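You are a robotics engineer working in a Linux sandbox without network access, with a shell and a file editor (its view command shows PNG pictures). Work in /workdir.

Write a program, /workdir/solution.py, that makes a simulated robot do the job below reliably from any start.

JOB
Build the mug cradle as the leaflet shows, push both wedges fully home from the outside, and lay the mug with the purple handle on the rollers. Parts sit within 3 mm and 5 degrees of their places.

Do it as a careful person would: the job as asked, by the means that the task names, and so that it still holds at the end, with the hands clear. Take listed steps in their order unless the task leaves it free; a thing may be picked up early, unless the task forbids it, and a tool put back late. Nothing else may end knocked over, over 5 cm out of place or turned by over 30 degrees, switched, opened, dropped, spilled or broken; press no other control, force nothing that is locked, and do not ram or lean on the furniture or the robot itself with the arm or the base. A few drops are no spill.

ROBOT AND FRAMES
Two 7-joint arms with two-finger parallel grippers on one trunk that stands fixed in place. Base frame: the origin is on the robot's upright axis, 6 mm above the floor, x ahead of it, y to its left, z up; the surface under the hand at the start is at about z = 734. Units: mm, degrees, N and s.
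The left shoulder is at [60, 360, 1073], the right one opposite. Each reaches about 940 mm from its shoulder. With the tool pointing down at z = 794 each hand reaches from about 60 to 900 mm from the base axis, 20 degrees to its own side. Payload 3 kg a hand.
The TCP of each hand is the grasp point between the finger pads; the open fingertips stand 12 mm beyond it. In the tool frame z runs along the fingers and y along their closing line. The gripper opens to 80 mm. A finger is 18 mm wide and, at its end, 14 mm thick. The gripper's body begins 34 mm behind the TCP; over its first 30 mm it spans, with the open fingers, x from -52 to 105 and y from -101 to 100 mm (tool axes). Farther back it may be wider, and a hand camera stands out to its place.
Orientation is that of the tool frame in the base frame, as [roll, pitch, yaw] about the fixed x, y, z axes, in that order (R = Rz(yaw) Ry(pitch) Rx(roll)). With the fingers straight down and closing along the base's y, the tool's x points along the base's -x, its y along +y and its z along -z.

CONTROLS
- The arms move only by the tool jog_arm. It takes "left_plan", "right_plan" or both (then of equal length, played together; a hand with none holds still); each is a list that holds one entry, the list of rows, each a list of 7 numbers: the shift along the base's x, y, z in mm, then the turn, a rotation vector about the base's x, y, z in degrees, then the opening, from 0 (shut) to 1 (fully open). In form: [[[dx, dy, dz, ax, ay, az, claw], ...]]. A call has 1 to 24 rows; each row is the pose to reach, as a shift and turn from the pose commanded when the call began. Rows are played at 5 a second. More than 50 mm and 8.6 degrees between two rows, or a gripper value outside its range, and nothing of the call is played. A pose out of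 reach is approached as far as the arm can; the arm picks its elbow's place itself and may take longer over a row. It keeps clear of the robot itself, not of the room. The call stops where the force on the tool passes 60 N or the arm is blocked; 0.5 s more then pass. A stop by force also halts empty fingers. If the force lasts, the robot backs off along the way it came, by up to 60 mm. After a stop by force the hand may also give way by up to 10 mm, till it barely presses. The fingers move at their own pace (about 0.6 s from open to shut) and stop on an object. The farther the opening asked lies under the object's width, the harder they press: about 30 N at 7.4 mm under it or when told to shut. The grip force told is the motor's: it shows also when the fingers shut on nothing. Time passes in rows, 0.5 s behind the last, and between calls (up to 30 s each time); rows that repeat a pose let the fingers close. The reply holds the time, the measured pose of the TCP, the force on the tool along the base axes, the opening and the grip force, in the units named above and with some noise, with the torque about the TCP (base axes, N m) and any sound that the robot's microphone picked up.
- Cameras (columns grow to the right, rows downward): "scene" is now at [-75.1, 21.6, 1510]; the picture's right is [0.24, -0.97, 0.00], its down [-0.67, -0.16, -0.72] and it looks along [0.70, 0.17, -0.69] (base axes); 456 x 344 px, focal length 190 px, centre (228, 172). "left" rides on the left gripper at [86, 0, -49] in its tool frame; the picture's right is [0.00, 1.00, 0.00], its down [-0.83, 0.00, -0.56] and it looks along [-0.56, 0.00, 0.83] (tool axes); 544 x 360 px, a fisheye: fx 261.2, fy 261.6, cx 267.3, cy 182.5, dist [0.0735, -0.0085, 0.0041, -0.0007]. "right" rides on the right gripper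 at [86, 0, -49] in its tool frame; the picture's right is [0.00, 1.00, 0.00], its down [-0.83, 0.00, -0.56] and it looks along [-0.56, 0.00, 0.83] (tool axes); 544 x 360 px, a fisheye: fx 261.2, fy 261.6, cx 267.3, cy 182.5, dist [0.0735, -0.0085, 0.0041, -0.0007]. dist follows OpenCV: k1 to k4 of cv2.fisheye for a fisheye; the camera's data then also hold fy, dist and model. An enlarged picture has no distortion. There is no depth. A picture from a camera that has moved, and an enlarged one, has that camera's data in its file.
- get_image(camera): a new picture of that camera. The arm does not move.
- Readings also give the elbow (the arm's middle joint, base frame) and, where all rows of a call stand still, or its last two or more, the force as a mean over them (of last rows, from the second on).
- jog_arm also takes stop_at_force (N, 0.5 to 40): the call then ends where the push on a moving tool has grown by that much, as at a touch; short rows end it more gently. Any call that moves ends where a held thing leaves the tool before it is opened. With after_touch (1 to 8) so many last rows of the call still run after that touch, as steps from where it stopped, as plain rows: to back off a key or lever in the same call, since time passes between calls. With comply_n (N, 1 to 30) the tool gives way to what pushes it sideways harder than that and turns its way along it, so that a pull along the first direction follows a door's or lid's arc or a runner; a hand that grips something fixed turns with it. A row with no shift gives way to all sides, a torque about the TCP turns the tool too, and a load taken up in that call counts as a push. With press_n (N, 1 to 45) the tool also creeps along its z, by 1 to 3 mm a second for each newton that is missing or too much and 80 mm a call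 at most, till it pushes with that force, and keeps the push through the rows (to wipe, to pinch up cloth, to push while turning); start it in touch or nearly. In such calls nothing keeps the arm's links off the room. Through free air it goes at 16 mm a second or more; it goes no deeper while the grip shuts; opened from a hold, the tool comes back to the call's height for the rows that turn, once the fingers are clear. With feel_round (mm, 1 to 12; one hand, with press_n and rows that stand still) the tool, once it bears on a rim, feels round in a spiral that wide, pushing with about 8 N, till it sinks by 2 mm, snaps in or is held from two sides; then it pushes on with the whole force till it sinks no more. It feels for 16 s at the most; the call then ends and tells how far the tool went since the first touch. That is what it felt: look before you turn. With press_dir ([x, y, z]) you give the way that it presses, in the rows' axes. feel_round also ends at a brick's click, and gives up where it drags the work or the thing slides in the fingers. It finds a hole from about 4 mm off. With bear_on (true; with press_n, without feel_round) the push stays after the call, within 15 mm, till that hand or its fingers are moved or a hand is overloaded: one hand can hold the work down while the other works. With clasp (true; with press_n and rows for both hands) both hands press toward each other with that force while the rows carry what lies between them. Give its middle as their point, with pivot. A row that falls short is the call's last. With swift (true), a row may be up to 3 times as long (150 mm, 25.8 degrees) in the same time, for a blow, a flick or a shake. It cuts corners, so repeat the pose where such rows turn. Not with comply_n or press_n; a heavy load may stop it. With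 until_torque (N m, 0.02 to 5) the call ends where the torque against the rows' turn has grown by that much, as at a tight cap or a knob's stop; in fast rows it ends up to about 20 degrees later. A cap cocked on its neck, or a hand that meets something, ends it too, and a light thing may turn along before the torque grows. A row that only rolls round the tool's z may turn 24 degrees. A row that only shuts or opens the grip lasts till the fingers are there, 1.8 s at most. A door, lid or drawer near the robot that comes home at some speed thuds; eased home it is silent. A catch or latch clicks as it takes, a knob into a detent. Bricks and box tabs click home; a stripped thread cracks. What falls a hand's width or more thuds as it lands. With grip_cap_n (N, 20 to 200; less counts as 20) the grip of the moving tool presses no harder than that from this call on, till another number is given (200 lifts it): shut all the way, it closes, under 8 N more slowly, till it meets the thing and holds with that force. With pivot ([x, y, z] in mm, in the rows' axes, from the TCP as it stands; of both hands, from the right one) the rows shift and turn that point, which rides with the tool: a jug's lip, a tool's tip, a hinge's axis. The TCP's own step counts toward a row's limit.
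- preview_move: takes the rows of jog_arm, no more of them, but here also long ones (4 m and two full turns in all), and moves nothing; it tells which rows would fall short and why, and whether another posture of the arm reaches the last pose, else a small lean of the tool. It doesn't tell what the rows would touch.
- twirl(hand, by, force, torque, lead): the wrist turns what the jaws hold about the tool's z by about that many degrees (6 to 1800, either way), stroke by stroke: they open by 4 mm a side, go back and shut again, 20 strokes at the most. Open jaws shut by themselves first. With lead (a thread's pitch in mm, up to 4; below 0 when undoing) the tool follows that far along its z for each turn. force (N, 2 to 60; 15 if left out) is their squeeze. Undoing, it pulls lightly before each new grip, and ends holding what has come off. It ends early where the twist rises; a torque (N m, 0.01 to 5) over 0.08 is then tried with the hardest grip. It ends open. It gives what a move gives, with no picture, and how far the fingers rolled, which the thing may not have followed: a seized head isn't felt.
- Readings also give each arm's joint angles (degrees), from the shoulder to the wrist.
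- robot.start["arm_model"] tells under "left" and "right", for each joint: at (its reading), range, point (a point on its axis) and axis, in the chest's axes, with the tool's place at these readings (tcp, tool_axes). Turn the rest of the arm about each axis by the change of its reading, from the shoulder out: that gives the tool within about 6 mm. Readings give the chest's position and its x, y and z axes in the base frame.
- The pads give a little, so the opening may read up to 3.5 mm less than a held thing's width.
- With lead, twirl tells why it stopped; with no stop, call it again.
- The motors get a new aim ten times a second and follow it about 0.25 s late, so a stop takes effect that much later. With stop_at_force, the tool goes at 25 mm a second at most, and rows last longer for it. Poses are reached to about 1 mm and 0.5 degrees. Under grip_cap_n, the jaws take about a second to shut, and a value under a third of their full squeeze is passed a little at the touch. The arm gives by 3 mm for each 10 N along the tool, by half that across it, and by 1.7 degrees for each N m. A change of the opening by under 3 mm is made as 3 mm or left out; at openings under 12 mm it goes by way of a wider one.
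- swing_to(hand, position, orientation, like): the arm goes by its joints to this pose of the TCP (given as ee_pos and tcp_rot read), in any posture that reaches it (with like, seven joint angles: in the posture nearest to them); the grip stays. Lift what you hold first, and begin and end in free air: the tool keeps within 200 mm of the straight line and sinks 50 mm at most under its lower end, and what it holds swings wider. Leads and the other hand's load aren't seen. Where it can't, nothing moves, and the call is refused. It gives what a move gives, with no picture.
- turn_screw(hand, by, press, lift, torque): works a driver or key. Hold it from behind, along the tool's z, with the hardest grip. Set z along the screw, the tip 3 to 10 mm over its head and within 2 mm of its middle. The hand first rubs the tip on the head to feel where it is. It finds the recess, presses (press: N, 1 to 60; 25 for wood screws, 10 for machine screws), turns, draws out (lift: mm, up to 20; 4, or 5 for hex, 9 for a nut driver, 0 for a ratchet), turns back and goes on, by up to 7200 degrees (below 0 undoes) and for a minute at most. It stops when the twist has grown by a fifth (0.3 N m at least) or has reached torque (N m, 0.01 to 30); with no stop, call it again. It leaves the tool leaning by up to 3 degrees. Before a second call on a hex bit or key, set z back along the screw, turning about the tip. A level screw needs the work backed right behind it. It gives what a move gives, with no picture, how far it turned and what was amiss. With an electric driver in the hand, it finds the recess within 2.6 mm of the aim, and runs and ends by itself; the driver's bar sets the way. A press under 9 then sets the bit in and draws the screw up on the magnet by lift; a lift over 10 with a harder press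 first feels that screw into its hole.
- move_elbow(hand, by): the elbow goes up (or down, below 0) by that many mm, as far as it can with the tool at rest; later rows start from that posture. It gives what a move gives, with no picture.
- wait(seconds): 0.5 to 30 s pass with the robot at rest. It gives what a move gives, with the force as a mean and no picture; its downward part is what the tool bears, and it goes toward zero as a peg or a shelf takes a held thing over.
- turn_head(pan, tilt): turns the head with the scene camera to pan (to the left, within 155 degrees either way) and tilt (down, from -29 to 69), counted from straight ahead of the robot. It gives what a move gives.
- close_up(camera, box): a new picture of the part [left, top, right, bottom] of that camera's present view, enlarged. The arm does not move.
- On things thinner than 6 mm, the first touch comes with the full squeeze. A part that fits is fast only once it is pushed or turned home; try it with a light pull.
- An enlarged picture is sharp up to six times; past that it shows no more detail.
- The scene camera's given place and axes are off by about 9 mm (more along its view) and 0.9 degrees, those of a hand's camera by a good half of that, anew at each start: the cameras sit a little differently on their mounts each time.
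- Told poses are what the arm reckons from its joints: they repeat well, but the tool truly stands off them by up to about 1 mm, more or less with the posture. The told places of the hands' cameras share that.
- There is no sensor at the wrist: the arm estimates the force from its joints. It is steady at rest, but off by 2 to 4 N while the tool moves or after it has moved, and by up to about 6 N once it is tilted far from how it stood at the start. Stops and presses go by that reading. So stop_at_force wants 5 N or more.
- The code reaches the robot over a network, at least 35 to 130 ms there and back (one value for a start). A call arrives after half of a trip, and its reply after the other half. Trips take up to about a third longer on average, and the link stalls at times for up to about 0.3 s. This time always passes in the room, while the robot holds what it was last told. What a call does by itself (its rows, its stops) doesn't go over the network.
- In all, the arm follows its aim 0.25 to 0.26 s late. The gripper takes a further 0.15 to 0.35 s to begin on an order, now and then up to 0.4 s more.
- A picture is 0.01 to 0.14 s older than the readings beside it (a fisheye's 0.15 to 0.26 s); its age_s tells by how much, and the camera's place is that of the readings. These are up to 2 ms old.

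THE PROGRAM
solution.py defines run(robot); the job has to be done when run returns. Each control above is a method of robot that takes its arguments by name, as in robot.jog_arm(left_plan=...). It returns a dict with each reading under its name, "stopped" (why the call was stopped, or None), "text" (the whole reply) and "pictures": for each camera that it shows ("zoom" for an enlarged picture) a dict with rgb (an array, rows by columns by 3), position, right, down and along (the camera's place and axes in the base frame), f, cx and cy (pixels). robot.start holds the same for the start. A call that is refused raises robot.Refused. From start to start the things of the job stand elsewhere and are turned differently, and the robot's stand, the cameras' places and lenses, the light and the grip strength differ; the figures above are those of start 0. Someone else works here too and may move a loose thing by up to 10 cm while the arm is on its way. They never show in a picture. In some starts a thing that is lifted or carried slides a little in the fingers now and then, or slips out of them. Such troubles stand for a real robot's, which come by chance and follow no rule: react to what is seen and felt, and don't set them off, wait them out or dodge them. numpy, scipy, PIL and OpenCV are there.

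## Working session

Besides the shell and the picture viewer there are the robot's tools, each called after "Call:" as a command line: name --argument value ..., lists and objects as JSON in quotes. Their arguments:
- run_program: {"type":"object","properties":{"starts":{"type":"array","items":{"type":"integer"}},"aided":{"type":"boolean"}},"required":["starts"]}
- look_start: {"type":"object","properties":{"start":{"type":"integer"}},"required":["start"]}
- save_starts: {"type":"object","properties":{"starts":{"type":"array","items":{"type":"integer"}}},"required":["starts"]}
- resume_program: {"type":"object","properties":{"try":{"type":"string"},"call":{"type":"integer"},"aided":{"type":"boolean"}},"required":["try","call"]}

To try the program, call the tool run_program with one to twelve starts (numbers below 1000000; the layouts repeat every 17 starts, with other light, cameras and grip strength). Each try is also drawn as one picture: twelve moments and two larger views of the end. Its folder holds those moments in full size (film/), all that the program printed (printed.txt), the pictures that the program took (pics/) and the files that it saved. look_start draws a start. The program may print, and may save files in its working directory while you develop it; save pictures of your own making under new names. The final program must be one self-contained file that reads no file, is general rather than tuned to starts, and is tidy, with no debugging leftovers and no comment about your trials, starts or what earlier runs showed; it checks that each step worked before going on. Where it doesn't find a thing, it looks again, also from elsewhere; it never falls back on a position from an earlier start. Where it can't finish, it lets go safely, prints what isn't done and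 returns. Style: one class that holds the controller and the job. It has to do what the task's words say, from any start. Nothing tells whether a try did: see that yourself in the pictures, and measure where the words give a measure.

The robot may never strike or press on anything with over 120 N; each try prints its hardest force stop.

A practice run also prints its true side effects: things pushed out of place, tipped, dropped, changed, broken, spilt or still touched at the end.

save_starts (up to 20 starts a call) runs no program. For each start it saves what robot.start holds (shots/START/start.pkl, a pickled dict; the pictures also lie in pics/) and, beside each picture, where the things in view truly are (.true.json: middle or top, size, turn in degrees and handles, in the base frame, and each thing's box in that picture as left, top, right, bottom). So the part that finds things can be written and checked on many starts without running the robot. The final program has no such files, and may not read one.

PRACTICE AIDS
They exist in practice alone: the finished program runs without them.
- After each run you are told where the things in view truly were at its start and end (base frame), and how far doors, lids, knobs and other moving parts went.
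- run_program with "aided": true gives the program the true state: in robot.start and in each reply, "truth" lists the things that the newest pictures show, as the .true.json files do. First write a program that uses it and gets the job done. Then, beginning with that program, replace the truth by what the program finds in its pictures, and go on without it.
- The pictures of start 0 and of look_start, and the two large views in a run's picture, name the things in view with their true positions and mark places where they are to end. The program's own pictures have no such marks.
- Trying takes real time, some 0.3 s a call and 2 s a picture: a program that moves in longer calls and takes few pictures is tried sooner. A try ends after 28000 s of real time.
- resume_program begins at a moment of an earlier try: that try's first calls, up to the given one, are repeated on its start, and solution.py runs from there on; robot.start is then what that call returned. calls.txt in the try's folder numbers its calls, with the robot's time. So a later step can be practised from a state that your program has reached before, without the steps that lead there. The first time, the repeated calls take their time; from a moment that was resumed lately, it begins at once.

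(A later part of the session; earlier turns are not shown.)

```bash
            steps.append(np.median(np.gradient(warmth, axis=0) * within(view, pixels), axis=1))
        return distances[np.convolve(np.sum(steps, 0), np.hanning(7), "same").argmax()]

    def take_stock(self):
        self.base = self.find_base()
        k, pose = self.base.scale, self.base.pose
        self.level = pose[2, 3] - BASE_HEIGHT * k
        front = self.board_reach(-X, np.arange(170.0, 240), span(300, 10))
        left, right = (self.board_reach(way, np.arange(330.0, 450), span(110, 10) - 60) for way in (Y, -Y))
        self.board = make_thing("board", painted(box(-front, 125, -right, left, -BOARD_THICK, 0), WHITE),
                                pose=pose @ shift(z=-BASE_HEIGHT * k), front=-front)
        leaflet = make_thing("leaflet", painted(box(165, 400, -350, 350, 0, 260), WHITE), pose=self.board.pose)
        self.things = [self.base, self.board, leaflet]
        rack, cheeks = make_rack(k), [make_cheek(k), make_cheek(k)]
        self.find(rack)
        for cheek, place in zip(cheeks, rack.places):
            cheek.pose = rack.pose @ shift(*place)
        self.things += [make_thing(rack.name, rack.solid, k, pose=rack.pose), *cheeks]
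        for make in (make_mug, make_rest, make_roller, make_roller, make_wedge, make_wedge):
            self.things.append(make(k))
        self.find_missing()

    def find_missing(self):
        for thing in self.things:
            if thing.pose is None:
                try:
                    self.find(thing)
                except Setback as setback:
                    print(setback)

EOF
cat > src/g_job.py <<'EOF'
    # ------------------------------------------------------------ the places of the parts

    def list_seats(self):
        """The leaflet's steps. A part comes in from `way` (in the base's axes), is let go `drop` above its
        place or pressed `press` past it, and is watched by the other hand from `post`."""
        k, cheek_seats = self.base.scale, []

        def on_cheek(side, x, y, z):
            return cheek_seats[side > 0].part.pose @ shift(x * k, y * k, z * k)

        def between_cheeks(x, z):
            left, right = (on_cheek(side, x, 0, z)[:3, 3] for side in (1, -1))
            return shift(*(left + right) / 2) @ turn(z=heading(left - right) - 90)

        def seat(name, kind, place, way, post, variants=((turn(), 0),), drop=0.0, press=0.3):
            return SimpleNamespace(name=name, kind=kind, place=place, way=way * k, post=post, variants=variants,
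                                   drop=drop, press=press, part=None)

        sides = (("right", -1), ("left", 1))
        axle = NOTCH_FLOOR + AXLE_RADIUS
        mug_axis = axle + np.sqrt((MUG_RADIUS + ROLLER_RADIUS) ** 2 - NOTCH_X ** 2)
        rolls = [(turn(z=yaw) @ turn(x=roll), abs(roll) / 30) for yaw, roll in grid([0, 180], span(28, 7))]
        cheek_seats += [seat(name + " cheek", "cheek", lambda s=s: self.base.pose @ shift(SLOT_X * k, s * SLOT_Y * k),
                             19 * Z, (85, 26, 330)) for name, s in sides]
        return [
            *cheek_seats,
            *(seat(name + " roller", "roller", lambda s=s: between_cheeks(s * NOTCH_X, axle) @ turn(z=90), 15 * Z,
                   (75, 35, 330), rolls, drop=6, press=0) for name, s in (("rear", 1), ("front", -1))),
            seat("hand rest", "hand rest", lambda: between_cheeks(POST_X, POST_TOP) @ shift(z=(LEDGE - POST_TOP) * k),
                 33 * Z, (55, 26, 350), [(turn(), 0), (turn(z=180), 0)]),
            *(seat(name + " wedge", "wedge",
                   lambda s=s: on_cheek(s, POST_X, s * CHEEK_HALF, EYELET_Z - TONGUE / 2) @ turn(z=-90 * s),
                   28 * s * Y, (20, 18, 300), press=4) for name, s in sides),
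            seat("mug", "mug", lambda: between_cheeks(0, mug_axis) @ frame_of(Z, -X, -Y, [0, MUG_HEIGHT * k / 2, 0]),
                 16 * Z, (65, 35, 350), press=0.5)]

    def way_in(self, seat, variant, share):
        """The part's pose at a share of its way in: 1 just before it enters, 0 where it is let go."""
        return shift(*self.base.pose[:3, :3] @ seat.way * share + seat.drop * Z) @ seat.place() @ variant

    def off_seat(self, part, seat, pose):
        """By how many mm and degrees a part in this pose misses its place."""
        pose = self.settled(part, pose)
        goal = min((seat.place() @ variant for variant, _ in seat.variants), key=lambda g: norm(offset(g, pose)[3:]))
        return norm(centre(part, pose) - centre(part, goal)), norm(offset(goal, pose)[3:])

    # ------------------------------------------------------------ planning

    def grip_costs(self, ground, hand, part, poses, costs, taking):
        """Adds to `costs` what it takes to hold the part in all these poses with each grip."""
        grips = np.array([grip.pose for grip in part.grips])
        tools = [pose @ grips for pose in poses]
        tools.append(tools[0] @ shift(z=-HOVER) if taking else shift(z=25) @ tools[0])
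        costs = costs + strain(hand, np.array(tools)).mean(0)
        for i in np.flatnonzero(np.isfinite(costs)):
            opening = part.grips[i].width + (SLACK_TO_TAKE if taking else SLACK_TO_LEAVE)
            if any(headroom(ground, hand, tool[i], opening) < 0 for tool in tools):
                costs[i] = np.inf
        return costs

    def free_places(self, part):
        """Poses in which the part might be laid on the board before the cradle, and what speaks against each."""
        spots = grid(np.linspace(self.board.front + 22, -110, 4), span(280, 40), np.arange(0, 360, 30))
        lays = [(resting(part, lay), cost) for lay, cost in part.lays]
        frames = np.array([self.board.pose @ shift(x, y) @ turn(z=yaw) for x, y, yaw in spots])
        return (np.concatenate([frames @ lay for lay, _ in lays]),
                np.concatenate([np.abs(spots[:, 1]) / 1000 + cost for _, cost in lays]))

    def has_room(self, ground, part, pose):
        points = world_cloud(part, pose)
        foot = apply(inverse(self.board.pose), points[points[:, 2] < self.level + 3])
        return above(ground.wide, points) > -0.5 and foot[:, 0].min(initial=0) > self.board.front + 6

    def plan(self, part, seat):
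        """The best way to take the part toward its seat: with one grip all the way, or else to a place
        on the board from which one grip will do."""
        ground, grips = self.ground(part), np.array([grip.pose for grip in part.grips])
        own = np.array([grip.cost for grip in part.grips])
        take = {hand: self.grip_costs(ground, hand, part, [part.pose], own, True) for hand in SIDE}
        give = {hand: np.array([self.grip_costs(ground, hand, part, [self.way_in(seat, variant, s) for s in (1, 0.1)],
                                                own + cost, False) for variant, cost in seat.variants])
                for hand in SIDE}

        def finish(pose):
            tips = tipping(part, pose, seat.place())[3::3]
            if any(above(ground.fine, world_cloud(part, tip)) < 0 for tip in tips):
                return SimpleNamespace(cost=np.inf)
            plan = self.cheapest(ground, part, [pose, *tips], {hand: give[hand].min(0) for hand in SIDE}, True)
            return copy_of(plan, place=None, variant=seat.variants[give[plan.hand][:, plan.index].argmin()][0])

        def least(costs):
            return np.min([(strain(hand, places[:, None] @ grips[np.isfinite(c)]) + c[np.isfinite(c)]).min(1, initial=np.inf)
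                           for hand, c in costs.items()], 0)

        best = finish(part.pose)
        if best.cost > DETOUR:
            places, extra = self.free_places(part)
            bounds = DETOUR + extra + least(take) + least({hand: give[hand].min(0) for hand in SIDE})
            for i in np.argsort(bounds):
                if bounds[i] >= best.cost - 0.3:
                    break
                if self.has_room(ground, part, places[i]):
                    plan = self.cheapest(ground, part, [places[i]], take, False)
                    plan.cost += DETOUR + extra[i] + (finish(places[i]).cost if np.isfinite(plan.cost) else 0)
                    best = min(best, plan, key=lambda option: option.cost)
        return best

    def cheapest(self, ground, part, poses, costs, taking):
        """The hand and grip that hold the part in these poses at the least cost, counting those given."""
        totals = {hand: self.grip_costs(ground, hand, part, poses, costs[hand], taking) for hand in costs}
        hand = min(totals, key=lambda arm: totals[arm].min())
        index = totals[hand].argmin()
        return SimpleNamespace(part=part, hand=hand, index=index, grip=part.grips[index], place=poses[0],
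                               cost=totals[hand][index])

    # ------------------------------------------------------------ handling

    def recheck(self, hand, part):
        """Looks at the part from the hand that hovers over it, and finds it anew if it has moved."""
        view, seen = self.zoom(hand, centre(part, part.pose), part.radius + 12), copy_of(part, leeway=np.full(6, 2.0))
        others = [thing for thing in self.known() if thing is not part]
        fit([view], [seen], others)
        moved = centre(part, seen.pose) - centre(part, part.pose)
        if seen.support < 0.55 or norm(moved) > 5 or norm(offset(part.pose, seen.pose)[3:]) > 5:
            self.lose(part)
            raise Setback(f"the {part.name} is no longer where it was")
        sight = centre(part, seen.pose) - eye(view)[:3, 3]
        part.pose = shift(*-sight * moved[2] / sight[2]) @ seen.pose

    def lose(self, part):
        part.pose = part.holder = None
        self.overviews = []

    def check_grip(self, part):
        if self.state[part.holder + "_opening"] < max(part.grip.width - 5, 2):
            self.lose(part)
            raise Setback(f"the {part.name} is not in the fingers")

    def take(self, hand, part, grip):
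        self.jaws[hand] = grip.width + SLACK_TO_TAKE
        self.travel(hand, part.pose @ grip.pose @ shift(z=-HOVER))
        self.recheck(hand, part)
        target = part.pose @ grip.pose
        self.move(hand, target @ shift(z=-28))
        if not self.move(hand, target, stop_at_force=8):
            if norm(offset(target, self.tool(hand))[:3]) > 2.5:
                self.move(hand, target @ shift(z=-HOVER))
                grip.cost += 3
                self.lose(part)
                raise Setback(f"the fingers do not get round the {part.name}")
            self.move(hand, shift(z=1) @ self.aim[hand])
        self.set_jaws(hand, 0)
        part.pose, part.holder, part.grip, self.overviews = inverse(grip.pose), hand, grip, []
        if abs(self.state[hand + "_opening"] - grip.width) > 4:
            self.let_go(part)
            self.lose(part)
            raise Setback(f"the fingers did not close on the {part.name}")

    def let_go(self, part):
        hand = part.holder
        part.pose, part.holder = self.tool(hand) @ part.pose, None
        self.set_jaws(hand, min(80.0, self.state[hand + "_opening"] + SLACK_TO_LEAVE))
        self.move(hand, shift(z=45) @ self.aim[hand], 15)

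    def carry(self, part, pose):
        self.travel(part.holder, pose @ inverse(part.pose))
        self.check_grip(part)

    def ease(self, part, pose, **options):
        """Moves the held part slowly and straight to a pose."""
        arrived = self.move(part.holder, pose @ inverse(part.pose), 8, **options)
        self.check_grip(part)
        return arrived

    def fit_held(self, views, part):
        """Measures how the part sits in the fingers; it can slide and turn between them."""
        closing = np.abs(part.pose[1, :3])
        held = copy_of(part, leeway=np.r_[5 - 4.5 * closing, 1 + 9 * closing] + 4 * part.heavy)
        others = [thing for thing in self.known() if thing is not part]
        fit(views, [held], others, (8, 5, 3, 1.5, 0.8, 0.5))
        if held.support < 0.7:
            tool, reach = views[0].tools[part.holder], span(20, part.grain)
            poses = [tool @ turn(y=swing) @ part.pose for swing in span(48, 4)]
            for guess in likeliest(views, held, poses, grid(reach, [0], reach) @ tool[:3, :3].T, 3):
                guess.pose = inverse(tool) @ guess.pose
                fit(views, [guess], others)
                held = max(held, guess, key=lambda option: option.support)
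        if held.support < 0.5:
            raise Setback(f"the {part.name} cannot be made out in the fingers")
        part.pose = held.pose

    def fit_cradle(self, views):
        """Measures the base and the parts on it anew: it stands loose, and they have play."""
        parts = [seat.part for seat in self.seats if seat.part]
        base, others = copy_of(self.base, leeway=np.array([5, 5, 0.3, 0.03, 0.03, 3])), self.known()[1:]
        fit(views, [base], others, (6, 3, 1.5, 0.8))
        if base.support < 0.5:
            raise Setback("the base is no longer where it was")
        for thing in [*parts, self.base]:
            thing.pose = base.pose @ inverse(self.base.pose) @ thing.pose
        fitted = [copy_of(thing, leeway=np.array([0.5, 0.5, 0.3, 0.7, 0.3, 0.3])) for thing in [self.base, *parts]]
        fit(views, fitted, [thing for thing in others if not thing.seat], (2.5, 1.5, 0.8, 0.5))
        for thing, seen in zip([self.base, *parts], fitted):
            thing.pose, thing.support = seen.pose, seen.support

    def put_down(self, part, place):
        hand = part.holder
        self.carry(part, shift(z=25) @ place)
        self.fit_held([self.zoom(hand, centre(part, self.tool(hand) @ part.pose), part.radius + 12)], part)
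        tool = self.aim[hand]
        sink = world_cloud(part, tool @ part.pose)[:, 2].min() - self.level
        self.move(hand, shift(z=-min(sink, headroom(self.ground(), hand, tool, part.grip.width))) @ tool, stop_at_force=6)
        self.let_go(part)
        self.find(part, centre(part, part.pose))

    def insert(self, part, seat, variant):
        hand, watcher = part.holder, OTHER[part.holder]

        def measure():
            point = centre(part, self.tool(hand) @ part.pose)
            views = [self.zoom(arm, point, max(part.radius + 35, 100)) for arm in (hand, watcher)]
            self.fit_cradle(views)
            self.fit_held(views, part)
            return self.tool(hand) @ part.pose

        tips = tipping(part, self.tool(hand) @ part.pose, seat.place())
        if tips:
            self.play(hand, [pose @ inverse(part.pose) for pose in tips])
        self.carry(part, self.way_in(seat, variant, 1.8))
        tools = [self.way_in(seat, variant, share) @ inverse(part.pose) for share in (1, 0, 1.8)]
        self.face(watcher, world_cloud(part, self.way_in(seat, variant, 1))[::8], *seat.post,
                  clear_of=[*tools, shift(z=45) @ tools[1]])
        measure()
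        for _ in range(3):
            for _ in range(3):
                self.ease(part, self.way_in(seat, variant, 1))
                if norm(offset(measure(), self.way_in(seat, variant, 1))) < 1.5:
                    break
            self.ease(part, self.way_in(seat, variant, 0.92))
            self.ease(part, self.way_in(seat, variant, -seat.press / norm(seat.way)), stop_at_force=6)
            miss, twist = self.off_seat(part, seat, shift(z=-seat.drop) @ measure())
            if miss < 2 and twist < 4:
                break
            self.move(hand, shift(*self.base.pose[:3, :3] @ seat.way) @ self.aim[hand], 8)
        else:
            raise Setback("it does not go in")
        self.let_go(part)
        part.pose = shift(z=-seat.drop) @ part.pose
        part.seat, seat.part = seat, part
        self.fit_cradle([self.zoom(arm, centre(part, part.pose), max(part.radius + 35, 100)) for arm in SIDE])
        miss, twist = self.off_seat(part, seat, part.pose)
        print(f"{seat.name}: {miss:.1f} mm and {twist:.1f} degrees from its place", part.support)

    # ------------------------------------------------------------ the job

    def mount(self, seat):
        for _ in range(8):
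            try:
                self.find_missing()
                plans = [self.plan(part, seat) for part in self.known() if part.name == seat.kind and not part.seat]
                plans = [plan for plan in plans if np.isfinite(plan.cost)]
                if not plans:
                    raise Setback("there is no way to take it")
                plan = min(plans, key=lambda p: p.cost + norm(p.part.pose[:3, 3] - seat.place()[:3, 3]) / 200)
                self.take(plan.hand, plan.part, plan.grip)
                if plan.place is None:
                    return self.insert(plan.part, seat, plan.variant)
                self.put_down(plan.part, plan.place)
            except Setback as setback:
                print(f"{seat.name}: {setback}")
                if any(thing.holder for thing in self.things):
                    raise
        raise Setback(f"the {seat.name} could not be put in place")

    def build(self):
        try:
            self.take_stock()
            self.seats = self.list_seats()
            for seat in self.seats:
                self.mount(seat)
        except Setback as setback:
            print("not done:", setback)
        for hand in SIDE:
            self.park(hand)


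def run(robot):
    CradleBuilder(robot).build()
EOF
python3 - <<'EOF'
a=open('/workdir/src/a_geom.py').read()
a=a.replace('''can work on
''','''can work on
HOVER = 55.0  # how far from a part the hand takes its last look at it
SLACK_TO_TAKE, SLACK_TO_LEAVE = 14.0, 8.0  # how much wider than a part the fingers open
DETOUR = 4.0  # what the planner charges for laying a part down on its way
''',1)
open('/workdir/src/a_geom.py','w').write(a)
EOF
```

```text
(no output)
```

```bash
cd /workdir; ls; wc -l src/*; cat src/a_geom.py src/b_shapes.py
```

```text
__pycache__
ba0.py
col.py
dev.py
dims.pkl
dims.py
dims2.py
exp_core.py
lib0.py
mont.py
old
pics
runs
shots
solution.py
src
start0
t1.py
t2.py
tr.py
tr2.py
tr3.py
  154 src/a_geom.py
  113 src/b_shapes.py
  305 src/c_vis.py
  102 src/d_arm.py
   96 src/e_kit.py
  269 src/f_ctl.py
  288 src/g_job.py
 1327 total
from types import SimpleNamespace

import cv2
import numpy as np
from scipy.spatial.transform import Rotation

TABLE_LEVEL = 734.0  # roughly; the true level is measured
WORK_AREA = (440, 1000), (-560, 620)  # limits in x and y of what the arms can work on
HOVER = 55.0  # how far from a part the hand takes its last look at it
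SLACK_TO_TAKE, SLACK_TO_LEAVE = 14.0, 8.0  # how much wider than a part the fingers open
DETOUR = 4.0  # what the planner charges for laying a part down on its way

# ---------------------------------------------------------------- frames (mm, degrees)

X, Y, Z = np.eye(3)


def shift(x=0.0, y=0.0, z=0.0):
    frame = np.eye(4)
    frame[:3, 3] = x, y, z
    return frame


def turn(x=0.0, y=0.0, z=0.0):
    """The frame turned by this rotation vector."""
    frame = np.eye(4)
    frame[:3, :3] = cv2.Rodrigues(np.radians([float(x), y, z]))[0]
    return frame


def frame_of(x, y, z, origin=(0, 0, 0)):
    frame = np.eye(4)
    frame[:3] = np.column_stack([x, y, z, origin])
    return frame


def inverse(frame):
    return frame_of(*frame[:3, :3], -frame[:3, 3] @ frame[:3, :3])


def apply(frame, points):
    return np.asarray(points, float) @ frame[:3, :3].T + frame[:3, 3]


def turn_of(frame):
    return Rotation.from_matrix(frame[:3, :3]).as_rotvec(degrees=True)


def offset(a, b):
    """Shift and turn that lead from frame a to frame b, in the axes of a."""
    step = inverse(a) @ b
    return np.r_[step[:3, 3], turn_of(step)]


def displaced(frame, step):
    return frame @ shift(*step[:3]) @ turn(*step[3:6])


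def norm(v):
    return np.linalg.norm(v, axis=-1)


def unit(v):
    return v / (norm(v)[..., None] + 1e-12)


def heading(v):
    return np.degrees(np.arctan2(v[1], v[0]))


def angle(a, b):
    return np.degrees(np.arccos(np.clip(unit(a) @ unit(b), -1, 1)))


def grid(*axes):
    return np.stack(np.meshgrid(*axes, indexing="ij"), -1).reshape(-1, len(axes)).astype(float)


def span(half, step):
    """Evenly spaced numbers from -half to half, zero among them."""
    return np.linspace(-half, half, 2 * int(np.ceil(half / step)) + 1)


# ---------------------------------------------------------------- shapes

WOOD, RED, GREEN, PURPLE, BLACK, WHITE = range(6)


def loft(rings, hole=False):
    """Edges (with the normals of their two faces) and triangles of a skin over rings."""
    rings = np.array(rings, float)
    ends = [unit(np.cross(r, np.roll(r, -1, 0)).sum(0)) for r in (rings[0], rings[-1])]
    a, b = rings[:-1], rings[1:]
    a2, b2, rings2 = (np.roll(r, -1, 1) for r in (a, b, rings))
    sides = unit(np.cross(b2 - a, b - a2))
    caps = [np.broadcast_to(n, rings[:1].shape) for n in (-ends[0], ends[1])]
    hubs = [np.broadcast_to(r.mean(0), rings[:1].shape) for r in (rings[0], rings[-1])]
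    triangles = np.concatenate([np.stack(t, 2).reshape(-1, 3, 3) for t in (
        (a, a2, b2), (a, b2, b), (hubs[0], rings2[:1], rings[:1]), (hubs[1], rings[-1:], rings2[-1:]))])
    outward = np.sign(np.linalg.det(triangles).sum())
    sides = sides * outward * (-1 if hole else 1)
    strips = np.concatenate([caps[0] * outward, sides, caps[1] * outward])
    facing = np.concatenate([sides, sides, strips[:1], strips[-1:]]).reshape(-1, 3)
    spanned = np.cross(triangles[:, 1] - triangles[:, 0], triangles[:, 2] - triangles[:, 0])
    edges = np.concatenate([np.stack(e, 2).reshape(-1, 4, 3) for e in (
        (rings, rings2, strips[:-1], strips[1:]), (a, b, sides, np.roll(sides, 1, 1)))])
    count = np.sign((spanned * facing).sum(1)) * outward * (-1 if hole else 1)
    return SimpleNamespace(edges=edges, colours=np.full(len(edges), WOOD), triangles=triangles, facing=facing,
                           count=count)


def painted(shape, colours):
    shape.colours[:] = colours
    return shape


def joined(*shapes):
    return SimpleNamespace(**{key: np.concatenate([vars(s)[key] for s in shapes]) for key in vars(shapes[0])})


def slab(outline, low, high, hole=False):
    """An outline in x and y, drawn out along z."""
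    return loft([[(x, y, z) for x, y in outline] for z in (low, high)], hole)


def plate(outline, low, high, hole=False):
    """An outline in x and z, drawn out along y."""
    return loft([[(x, y, z) for x, z in outline] for y in (low, high)], hole)


def rectangle(x0, x1, y0, y1):
    return [(x0, y0), (x1, y0), (x1, y1), (x0, y1)]


def circle(corners):
    angles = np.linspace(0, 2 * np.pi, corners, endpoint=False)
    return np.c_[np.cos(angles), np.sin(angles)]


def box(x0, x1, y0, y1, z0, z1):
    return slab(rectangle(x0, x1, y0, y1), z0, z1)


def cloud(shape, spacing):
    """Points all over a shape's skin, about `spacing` apart."""
    points = [np.linspace(a, b, int(norm(b - a) / spacing) + 2) for a, b in shape.edges[:, :2]]
    for corners in shape.triangles:
        steps = np.linspace(0, 1, int(1.5 * norm(corners - np.roll(corners, 1, 0)).max() / spacing) + 2)
        shares = grid(steps, steps)
        points.append(corners[0] + shares[shares.sum(1) <= 1] @ (corners[1:] - corners[0]))
    points = np.concatenate(points)
    return points[np.unique(np.round(points / spacing), axis=0, return_index=True)[1]]


# The kit at its nominal size; the size of the kit at hand is measured as one common scale.
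# Base: origin in the middle of its top, x toward the back.  Cheek: origin in the middle of its tab,
# level with its shoulders, the post toward -x.  Roller: along x.  Hand rest: origin under its middle,
# long side along y.  Wedge: origin under the front of its head, tip toward x.  Mug: handle toward x.
BOARD_THICK, BASE_HEIGHT, SLOT_X, SLOT_Y = 12.0, 19.2, 12.2, 62.6
CHEEK_HALF, TAB_HALF, TAB_DEPTH, POST_X, POST_TOP, LEDGE = 4.35, 43.9, 13.9, -69.35, 107.0, 79.55
NOTCH_X, NOTCH_FLOOR, CHEEK_BACK, EYELET_Z = 27.35, 13.0, 28.8, 93.6
ROLLER_RADIUS, ROLLER_HALF, AXLE_RADIUS, AXLE_HALF = 11.7, 55.2, 3.9, 74.0
REST_THICK, TONGUE = 8.7, 8.05
MUG_RADIUS, MUG_HEIGHT = 40.1, 94.2
HANDLE_PATH = [(44, 17.4), (50, 16.1), (56, 15.5), (61.4, 16.5), (66.5, 19.3), (72, 24.8), (76, 32), (77.5, 40),
               (77.2, 48), (75.3, 57.5), (71.9, 66.2), (68.9, 71.2), (65.1, 75.2), (59, 78.9), (52, 80.1), (45, 78.8)]


def base_shape():
    slots = [slab(rectangle(SLOT_X - 44.45, SLOT_X + 44.45, y - 4.75, y + 4.75), -BASE_HEIGHT, 0, hole=True)
             for y in (SLOT_Y, -SLOT_Y)]
    return joined(box(-80.5, 80.5, -102.5, 102.5, -BASE_HEIGHT, 0), *slots)


def cheek_shape():
    def mirrored(middle, half):
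        return [(middle + x, z) for x, z in half] + [(middle - x, z) for x, z in half[::-1]]
    notch = [(6.75, CHEEK_BACK), (4.55, 23.6), (4.55, NOTCH_FLOOR)]
    post = [(14.6, LEDGE), (10.7, LEDGE), (10.7, 104.2), (8.25, POST_TOP)]
    tab = [(-TAB_HALF, 0), (-TAB_HALF, 2 - TAB_DEPTH), (1.5 - TAB_HALF, -TAB_DEPTH)]
    profile = [(POST_X - 14.6, 0), *mirrored(0, tab), (54.5, 0), (54.5, CHEEK_BACK), *mirrored(NOTCH_X, notch),
               *mirrored(-NOTCH_X, notch), (POST_X + 18.5, CHEEK_BACK), (POST_X + 14.6, CHEEK_BACK + 4),
               *mirrored(POST_X, post)]
    eyelet = rectangle(POST_X - 4.8, POST_X + 4.8, EYELET_Z - 4.9, EYELET_Z + 4.9)
    return joined(plate(profile, -CHEEK_HALF, CHEEK_HALF), plate(eyelet, -CHEEK_HALF, CHEEK_HALF, hole=True))


def rod_shape(radius, half):
    return painted(loft([np.c_[np.full(32, x), circle(32) * radius] for x in (-half, half)]), BLACK)


def rest_shape():
    holes = [slab(rectangle(-11.4, 11.4, y - 5.15, y + 5.15), 0, REST_THICK, hole=True) for y in (SLOT_Y, -SLOT_Y)]
    return joined(box(-20.5, 20.5, -109.25, 109.25, 0, REST_THICK), *holes,
                  painted(box(-18.2, 18.2, -38.8, 38.8, REST_THICK, 13.9), GREEN))


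def wedge_shape():
    return painted(plate([(-13.5, 0), (22.6, 0), (23.4, 1.5), (23.4, 6.35), (20.5, TONGUE), (0, TONGUE), (0, 20.2),
                          (-13.5, 20.2)], -TONGUE / 2, TONGUE / 2), RED)


def mug_shape():
    r, h = MUG_RADIUS, MUG_HEIGHT
    profile = [(r - 5.5, 0), (r - 1.7, 1.7), (r, 5.5), (r, h - 2.2), (r - 0.65, h - 0.65), (r - 2, h),
               (r - 3.1, h - 0.65), (r - 3.75, h - 2.2), (r - 3.75, 14), (r - 5.5, 9.5), (r - 10, 8)]
    body = loft([np.c_[circle(36) * radius, np.full(36, z)] for radius, z in profile])
    path, section = np.array(HANDLE_PATH), circle(12) * [4.2, 6.5]
    handle = loft([np.c_[x + section[:, 0] * dz, section[:, 1], z - section[:, 0] * dx]
                   for (x, z), (dx, dz) in zip(path, unit(np.gradient(path, axis=0)))])
    on_lip = body.edges[:, :2, 2].min(1) > h - 3
    return joined(painted(body, np.where(on_lip, PURPLE, WHITE)), painted(handle, PURPLE))


def finger_shape(side):
    """A finger in the tool's axes, from its gripping face."""
    return loft([[(x, side * y, z) for x, y in rectangle(-half, half, 0, thick)]
                 for z, half, thick in ((12, 8.75, 14), (-6, 8.75, 15), (-20, 10.5, 24), (-34, 10.5, 26))])


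def hand_shape():
    """The gripper's body, its camera, the box opposite and the flange."""
    return joined(box(-20, 20, -101, 101, -105, -34), box(75, 107, -13, 13, -77, -45),
                  box(20, 90, -8, 8, -110, -77), box(-52, -20, -16, 16, -82, -45), slab(circle(12) * 46, -260, -100))


def pad_shape(side):
    """The outline of a finger's pad as its hand's camera sees it, from the pad's gripping face."""
    lines = np.array([[(8.75, 9.9, -5), (8.75, 9.98, 7.5)], [(8.75, 1.5, 9.5), (8.75, 9, 9.5)],
                      [(-8.75, 1.5, -5.93), (-8.75, 8, -6.09)], [(-7, 8.95, -6), (6, 8.85, -6)],
                      [(-8.75, 0.56, -5.5), (-8.75, 0.45, 0)]]) * [1, side, 1]
    pad = box(-7, 7, 2 * side, 7 * side, -4, 6)
    pad.edges, pad.colours = np.array([[*line, X, -X] for line in lines]), np.full(len(lines), BLACK)
    return pad


def make_thing(name, shape, scale=1.0, solid=None, **traits):
    """A thing with what it takes to search for it; its pose is None as long as it is not found.
    `shape` is what the cameras look for, `solid` what the hands keep clear of."""
    corners = shape.edges[:, 0]
    middle = (corners.min(0) + corners.max(0)) / 2
    radius = norm(corners - middle).max()
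    return copy_of(SimpleNamespace(
        name=name, shape=shape, solid=solid or shape, cloud=cloud(solid or shape, radius / 9), scale=scale,
        middle=middle, radius=radius, pose=None, holder=None, seat=None, leeway=np.full(6, 10.0), heavy=False,
        stances=[turn()], yaws=np.arange(0, 360, 6), colour=WOOD, colour_height=15, spread=45, grain=3.0,
        least_score=0.6), **traits)


def copy_of(thing, **changes):
    return SimpleNamespace(**{**vars(thing), **changes})


def world_cloud(thing, pose):
    return apply(pose, thing.cloud * thing.scale)


def centre(thing, pose):
    return apply(pose, thing.middle * thing.scale)


def resting(thing, stance):
    """The pose in which the thing, turned into a stance, rests with its middle over the origin."""
    x, y, _ = centre(thing, stance)
    return shift(-x, -y, -apply(stance, thing.solid.edges[:, 0] * thing.scale)[:, 2].min()) @ stance
```

```bash
cd /workdir; cat src/c_vis.py
```

```text
# ---------------------------------------------------------------- pictures

def make_view(picture, camera):
    """A picture with its camera: `told` is the place given, `camera.error` corrects it."""
    axes = np.column_stack([picture[key] for key in ("right", "down", "along")])
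    told = frame_of(*Rotation.from_matrix(axes).as_matrix().T, picture["position"])
    rgb = cv2.GaussianBlur(np.asarray(picture["rgb"], np.float32), (0, 0), 0.8)
    contrast = rgb @ np.float32([[0.3, 0.8, 0.4], [0.5, -0.8, 0.4], [0.2, 0, -0.8]])
    return SimpleNamespace(
        camera=camera, told=told, rgb=rgb, contrast=contrast, size=np.array(rgb.shape[1::-1]),
        focal=np.array([picture["f"], picture.get("fy", picture["f"])]),
        centre=np.array([picture["cx"], picture["cy"]]) - 0.5, bend=picture.get("dist"),
        error=np.zeros(6), tools={}, screens=[])


def eye(view):
    return displaced(view.told, view.camera.error + view.error)


def project(view, points):
    local = apply(inverse(eye(view)), points)
    if view.bend is None:
        return local[..., :2] / np.maximum(local[..., 2:], 1.0) * view.focal + view.centre
    theta = np.arctan2(norm(local[..., :2]), local[..., 2])
    radius = theta * np.polyval([*view.bend[::-1], 1.0], theta ** 2)
    return unit(local[..., :2]) * radius[..., None] * view.focal + view.centre


def sight_line(view, pixels):
    flat = (np.asarray(pixels, float) - view.centre) / view.focal
    if view.bend is None:
        local = np.concatenate([flat, np.ones_like(flat[..., :1])], -1)
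    else:
        thetas = np.linspace(0, 1.5, 300)
        theta = np.interp(norm(flat), thetas * np.polyval([*view.bend[::-1], 1.0], thetas ** 2), thetas)[..., None]
        local = np.concatenate([unit(flat) * np.sin(theta), np.cos(theta)], -1)
    return unit(local) @ eye(view)[:3, :3].T


def on_level(view, pixels, height):
    """Where the sight lines through these pixels meet a level plane."""
    origin, lines = eye(view)[:3, 3], sight_line(view, pixels)
    return origin + lines * (height - origin[2]) / np.minimum(lines[..., 2:], -1e-3)


def within(view, pixels, border=3):
    return ((pixels > border) & (pixels < view.size - 1 - border)).all(-1)


def read_at(image, pixels):
    """The image at pixels of the shape (rows, columns, 2)."""
    parts = [cv2.remap(image, np.float32(pixels[i:i + 30000]), None, cv2.INTER_LINEAR,
                       borderMode=cv2.BORDER_REPLICATE) for i in range(0, len(pixels), 30000)]
    return np.concatenate(parts)


def place_in(view, thing):
    """Where a thing was when the picture was taken; a held thing's pose counts from its tool."""
    return view.tools[thing.holder] @ thing.pose if thing.holder else thing.pose


def screens_for(view, thing, others):
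    return [(o.shape, place_in(view, o), o.scale) for o in others if o is not thing] + view.screens


def hidden(origin, points, screens):
    """Which points lie behind any of the screens (shape, pose, scale), seen from origin."""
    behind = np.zeros(len(points), bool)
    for shape, pose, scale in screens:
        start = apply(inverse(pose), origin) / scale
        lines = apply(inverse(pose), points) / scale - start
        corners = shape.triangles - start
        with np.errstate(divide="ignore", invalid="ignore"):
            spans = np.array([corners.min((0, 1)), corners.max((0, 1))])[:, None] / lines
        near = np.flatnonzero(~behind & (spans.min(0).max(1) < np.minimum(spans.max(0).min(1), 1)))
        front = (corners[:, 0] * shape.facing).sum(1) < 0
        corners, count = corners[front], shape.count[front]
        solid = np.abs(np.linalg.det(corners)) > 1e-3
        if len(near) and solid.any():
            parts = np.float32(np.linalg.inv(corners[solid]).transpose(0, 2, 1)) @ np.float32(lines[near].T)
            hit = (parts.min(1) >= 0) & (parts.sum(1) > 1 + 0.8 / norm(lines[near]))
            behind[near] = count[solid] @ hit > 0
    return behind


def outline(view, shape, pose, scale, screens, spacing=6.0):
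    """Points on the visible edges of a shape (in its own frame), with their normals in the picture,
    whether each lies on the shape's rim (its normal then points off the shape) and its colour."""
    origin = eye(view)[:3, 3]
    start, end, first, second = shape.edges.transpose(1, 0, 2)
    toward = unit(apply(inverse(pose), origin) / scale - (start + end) / 2)
    faces = np.array([(toward * first).sum(1), (toward * second).sum(1)])
    rim = (faces[0] > 0) != (faces[1] > 0)
    keep = np.flatnonzero(rim | ((faces.min(0) > 0.08) & ((first * second).sum(1) < 0.6)))
    ends = project(view, apply(pose, shape.edges[keep, :2] * scale))
    lengths = np.minimum(norm(ends[:, 1] - ends[:, 0]), 1200.0) + 1e-9
    marks = np.arange(spacing / 2, lengths.sum(), spacing)
    which = np.searchsorted(np.cumsum(lengths), marks)
    share = ((np.cumsum(lengths)[which] - marks) / lengths[which])[:, None]
    which = keep[which]
    points = start[which] * share + end[which] * (1 - share)
    world = apply(pose, points * scale)
    seen = within(view, project(view, world)) & ((world - origin) @ eye(view)[:3, 2] > 20)
    seen[seen] = ~hidden(origin, world[seen], [(shape, pose, scale), *screens])
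    which, points, world = which[seen], points[seen], world[seen]
    pixels = project(view, world)
    along = unit(project(view, world + unit(end - start)[which] @ pose[:3, :3].T * 0.2) - pixels)
    off = project(view, world + (first + second)[which] @ pose[:3, :3].T * 0.2) - pixels
    normals = along[:, ::-1] * [1, -1]
    normals *= np.where((normals * off).sum(1) < 0, -1, 1)[:, None]
    return points, normals, rim[which], shape.colours[which]


def edges_near(view, pixels, normals, reach):
    """The strongest edges along each normal: how far off they lie, and their strengths."""
    steps = np.arange(-reach - 2, reach + 3)
    lines = pixels[:, None] + normals[:, None] * steps[:, None]
    beside = (normals[:, ::-1] * [1, -1])[:, None]
    profile = sum(read_at(view.contrast, lines + beside * k) for k in (-2, 0, 2)) / 3
    slope = norm(profile[:, 2:] - profile[:, :-2]) / 2
    before, middle, after = slope[:, :-2], slope[:, 1:-1], slope[:, 2:]
    strength = np.where((middle > before) & (middle >= after) & (middle > 2.0), middle, 0)
    where = steps[2:-2] + 0.5 * (after - before) / np.maximum(2 * middle - before - after, 1e-6)
    best = np.argsort(-strength, axis=1)[:, :4]
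    return np.take_along_axis(where, best, 1), np.take_along_axis(strength, best, 1)


def match_edges(view, thing, others, reach):
    """Pairs a thing's outline with the edges of a picture up to `reach` mm from it."""
    pose = place_in(view, thing)
    points, normals, rim, _ = outline(view, thing.shape, pose, thing.scale, screens_for(view, thing, others))
    if len(points) < 5:
        return None
    world = apply(pose, points * thing.scale)
    pixels = project(view, world)
    grain = np.median(apply(inverse(eye(view)), world)[:, 2]) / view.focal[0]
    where, strength = edges_near(view, pixels, normals, int(np.clip(reach / grain, 3, 60)))
    return SimpleNamespace(view=view, thing=thing, points=points, normals=normals, rim=rim, pixels=pixels,
                           where=where, strength=strength, grain=grain, width=max(reach / grain / 2, 1.2))


def misfit(match):
    """For each outline point: pixels to its likeliest edge, the trust in that, and the point itself."""
    world = apply(place_in(match.view, match.thing), match.points * match.thing.scale)
    gaps = match.where - ((project(match.view, world) - match.pixels) * match.normals).sum(1)[:, None]
    trust = match.strength / (match.strength + 8.0) / (1 + (gaps / match.width) ** 2) ** 2
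    pick = np.arange(len(gaps)), trust.argmax(1)
    return gaps[pick], trust[pick], world


def fit(views, things, others=(), reaches=(5, 3, 1.5, 0.8, 0.5), calibrate=False, rescale=False):
    """Moves the things until their outlines lie on the edges in the views.

    Each thing is held to its present pose by its `leeway` (mm and degrees, own axes). The cameras'
    mounting errors and the lying things' scale can be fitted along. Sets each thing's `support`,
    the share of its rim that lies on an edge, and `evidence`, the number of such points.
    """
    cameras = list({id(v.camera): v.camera for v in views}.values()) if calibrate else []
    blocks = {id(item): slice(6 * i, 6 * i + 6) for i, item in enumerate([*things, *views, *cameras])}
    firmness = np.concatenate([*(t.leeway for t in things), *(v.camera.shake for v in views),
                               *(c.leeway for c in cameras), [0.05 if rescale else 1e-7]]) ** -2.0
    anchors, size = [t.pose for t in things], len(firmness)
    everything = list({id(t): t for t in [*things, *others]}.values())
    for view in views:
        view.error = np.zeros(6)
    for reach in reaches:
        matches = [m for v in views for t in things if (m := match_edges(v, t, everything, reach))]
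        for _ in range(4):
            drift = np.concatenate([*(offset(a, t.pose) for a, t in zip(anchors, things)),
                                    *(item.error for item in [*views, *cameras]), [0]])
            matrix, pull = np.diag(firmness), -firmness * drift
            for m in matches:
                gaps, trust, world = misfit(m)
                pixels = project(m.view, world)
                slope = np.column_stack([((project(m.view, world + 0.01 * axis) - pixels) * m.normals).sum(1)
                                         for axis in (X, Y, Z)]) * 100
                rows = np.zeros((len(gaps), size))
                for item, frame, sign in ((m.thing, place_in(m.view, m.thing), 1), (m.view, eye(m.view), -1),
                                          (m.view.camera, eye(m.view), -1)):
                    if id(item) in blocks:
                        twist = np.radians(np.cross(world - frame[:3, 3], slope))
                        rows[:, blocks[id(item)]] = sign * np.c_[slope @ frame[:3, :3], twist @ frame[:3, :3]]
                if not m.thing.holder:
                    rows[:, -1] = ((world - m.thing.pose[:3, 3]) * slope).sum(1)
                weighted = rows.T * trust / (1.0 + 0.25 * m.width ** 2)
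                matrix += weighted @ rows
                pull += weighted @ gaps
            step = np.linalg.solve(matrix, pull)
            for thing in things:
                thing.pose = displaced(thing.pose, step[blocks[id(thing)]])
                thing.scale *= 1 if thing.holder else 1 + step[-1]
            for item in [*views, *cameras]:
                item.error = item.error + step[blocks[id(item)]]
    for thing in things:
        hits = [np.zeros(0, bool)]
        for m in matches:
            if m.thing is thing:
                gaps, trust, _ = misfit(m)
                hits.append(((np.abs(gaps) < max(1.3, 0.45 / m.grain)) & (trust > 0.02))[m.rim])
        thing.evidence = int(np.concatenate(hits).sum())
        thing.support = thing.evidence / max(len(np.concatenate(hits)), 1)


def ramp(values, zero, one):
    return np.clip((values - zero) / (one - zero), 0, 1)


def likeness(rgb):
    """How much each pixel looks like WOOD, RED, GREEN, PURPLE, BLACK and WHITE."""
    red, blue = (np.log((rgb[..., channel] + 4) / (rgb[..., 1] + 4)) for channel in (0, 2))
    light = rgb.max(-1) / np.float32(np.percentile(rgb[::3, ::3].max(-1), 85) + 1)
    grey = ramp(np.hypot(red, blue), 0.55, 0.35)
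    is_red = ramp(red - 0.7 * np.abs(blue), 0.25, 0.42)
    return [ramp(0.6 * red - blue, 0.1, 0.3) * ramp(red, -0.2, -0.08) * (1 - is_red), is_red,
            ramp(red + blue, -0.3, -0.45) * ramp(red, -0.1, -0.2), ramp(blue, 0.25, 0.5) * ramp(red, -0.05, 0.12),
            ramp(light, 0.7, 0.45) * grey, ramp(light, 0.35, 0.55) * grey]


def rim_charts(view, shrink, colours):
    """By colour and by direction of the normal: how much each pixel looks like the rim of a thing."""
    rgb, contrast = (cv2.resize(image, None, fx=shrink, fy=shrink, interpolation=cv2.INTER_AREA)
                     for image in (view.rgb, view.contrast))
    looks = likeness(rgb)
    across, down = (cv2.Sobel(contrast, -1, dx, 1 - dx, scale=1 / 8) for dx in (1, 0))
    pixels = np.indices(rgb.shape[1::-1], np.float32).T.copy()
    charts = np.full((len(looks), 16, rgb.shape[0] + 2, rgb.shape[1] + 2), 0.25, np.float32)
    for k, (x, y) in enumerate(np.float32(circle(16))):
        slope = norm(across * x + down * y)
        edge = cv2.GaussianBlur(np.maximum(slope - norm(down * x - across * y), 0) / (slope + 3), (3, 3), 0)
        for colour in colours:
            inner, outer = (read_at(looks[colour], pixels + np.array([x, y]) * step) for step in (-1.3, 1.3))
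            charts[colour, k, 1:-1, 1:-1] = inner * (0.1 + 0.55 * edge + 0.35 * (1 - outer))
    return charts


def agreement(view, thing, poses, shifts, grain, screens=()):
    """How well (0 to 1) the picture, seen at `grain` mm, shows the thing in each pose after each shift."""
    middle = centre(thing, poses[0])
    pixel = norm(middle - eye(view)[:3, 3]) / view.focal[0]
    shrink = min(1.0, pixel / grain)
    charts = rim_charts(view, shrink, set(thing.shape.colours))
    probes = np.array([0 * X, X, Y, Z]) * 20
    blend = np.float32([1 - shifts.sum(1) / 20, *shifts.T / 20])
    places = np.float32((project(view, middle + shifts).T[:, None] + 0.5) * shrink + 1).copy()
    height, width = charts.shape[2:]
    last = np.float32([width - 1, height - 1])[:, None, None]
    scores = np.full((len(poses), len(shifts)), 0.25, np.float32)
    for score, pose in zip(scores, poses):
        points, normals, rim, colours = outline(view, thing.shape, pose, thing.scale, screens, thing.radius / 8 / pixel)
        if rim.sum() >= 8:
            world = apply(pose, points[rim] * thing.scale)
            around = (project(view, world + probes[:, None]) - project(view, middle + probes)[:, None]) * shrink
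            column, row = np.int32(np.clip(np.float32(around.T) @ blend + places, 0, last))
            chart = colours[rim] * 16 + np.int32(np.round(heading(normals[rim].T) / 22.5)) % 16
            score[:] = charts.take((np.int32(chart[:, None]) * height + row) * width + column).mean(0)
    return scores


def patches(views, thing, ground, others, count):
    """Places where the views show a patch of the thing's colour and about its size, apart from the others."""
    xs, ys = (np.arange(*limits, 4.0) for limits in WORK_AREA)
    points = grid(xs, ys, [thing.colour_height])
    points[:, 2] += height_at(ground.fine, points)
    amount, weight = np.zeros(len(points)), np.full(len(points), 0.3)
    for view in views:
        pixels = project(view, points)
        seen = within(view, pixels) & ~hidden(eye(view)[:3, 3], points, view.screens)
        looks = likeness(view.rgb)[thing.colour]
        for other in others:
            if thing.colour in other.shape.colours:
                rim = cv2.convexHull(np.int32(project(view, world_cloud(other, place_in(view, other)))))
                cv2.polylines(cv2.fillConvexPoly(looks, rim, 0), [rim], True, 0, 4)
        amount += read_at(looks, pixels[:, None])[:, 0] * seen
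        weight += seen
    chart = (amount / weight).reshape(len(xs), len(ys))
    near, far = (cv2.GaussianBlur(chart, (0, 0), thing.radius * share / 4).ravel() for share in (0.25, 0.8))
    amount, found = near - 0.7 * far, []
    least = max(0.25 * amount.max(), 0.01)
    while len(found) < count and amount.max() > least:
        found.append(points[amount.argmax()])
        amount[norm(points[:, :2] - found[-1][:2]) < thing.spread + 12] = 0
    return found


def guesses(views, thing, spot, levels, count):
    """Copies of the thing in its likeliest poses round a spot, resting on any of the levels."""
    reach = span(thing.spread, thing.grain)
    poses = [shift(*spot[:2], levels[0]) @ turn(z=yaw) @ rest
             for rest in (resting(thing, stance) for stance in thing.stances) for yaw in thing.yaws]
    return likeliest(views, thing, poses, grid(reach, reach, np.subtract(levels, levels[0])), count)


def likeliest(views, thing, poses, shifts, count):
    scores = np.mean([agreement(view, thing, poses, shifts, thing.grain) for view in views], 0)
    return [copy_of(thing, pose=shift(*shifts[scores[i].argmax()]) @ poses[i], score=scores[i].max())
            for i in np.argsort(-scores.max(1))[:count]]


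def judge(views, thing, others):
    """Sets the thing's `score`: how well its edges and its colour bear out its pose."""
    looks = [agreement(view, thing, [place_in(view, thing)], np.zeros((1, 3)), thing.grain / 2,
                       screens_for(view, thing, others)).item() for view in views]
    thing.score = (thing.support + np.mean(looks)) / 2
```

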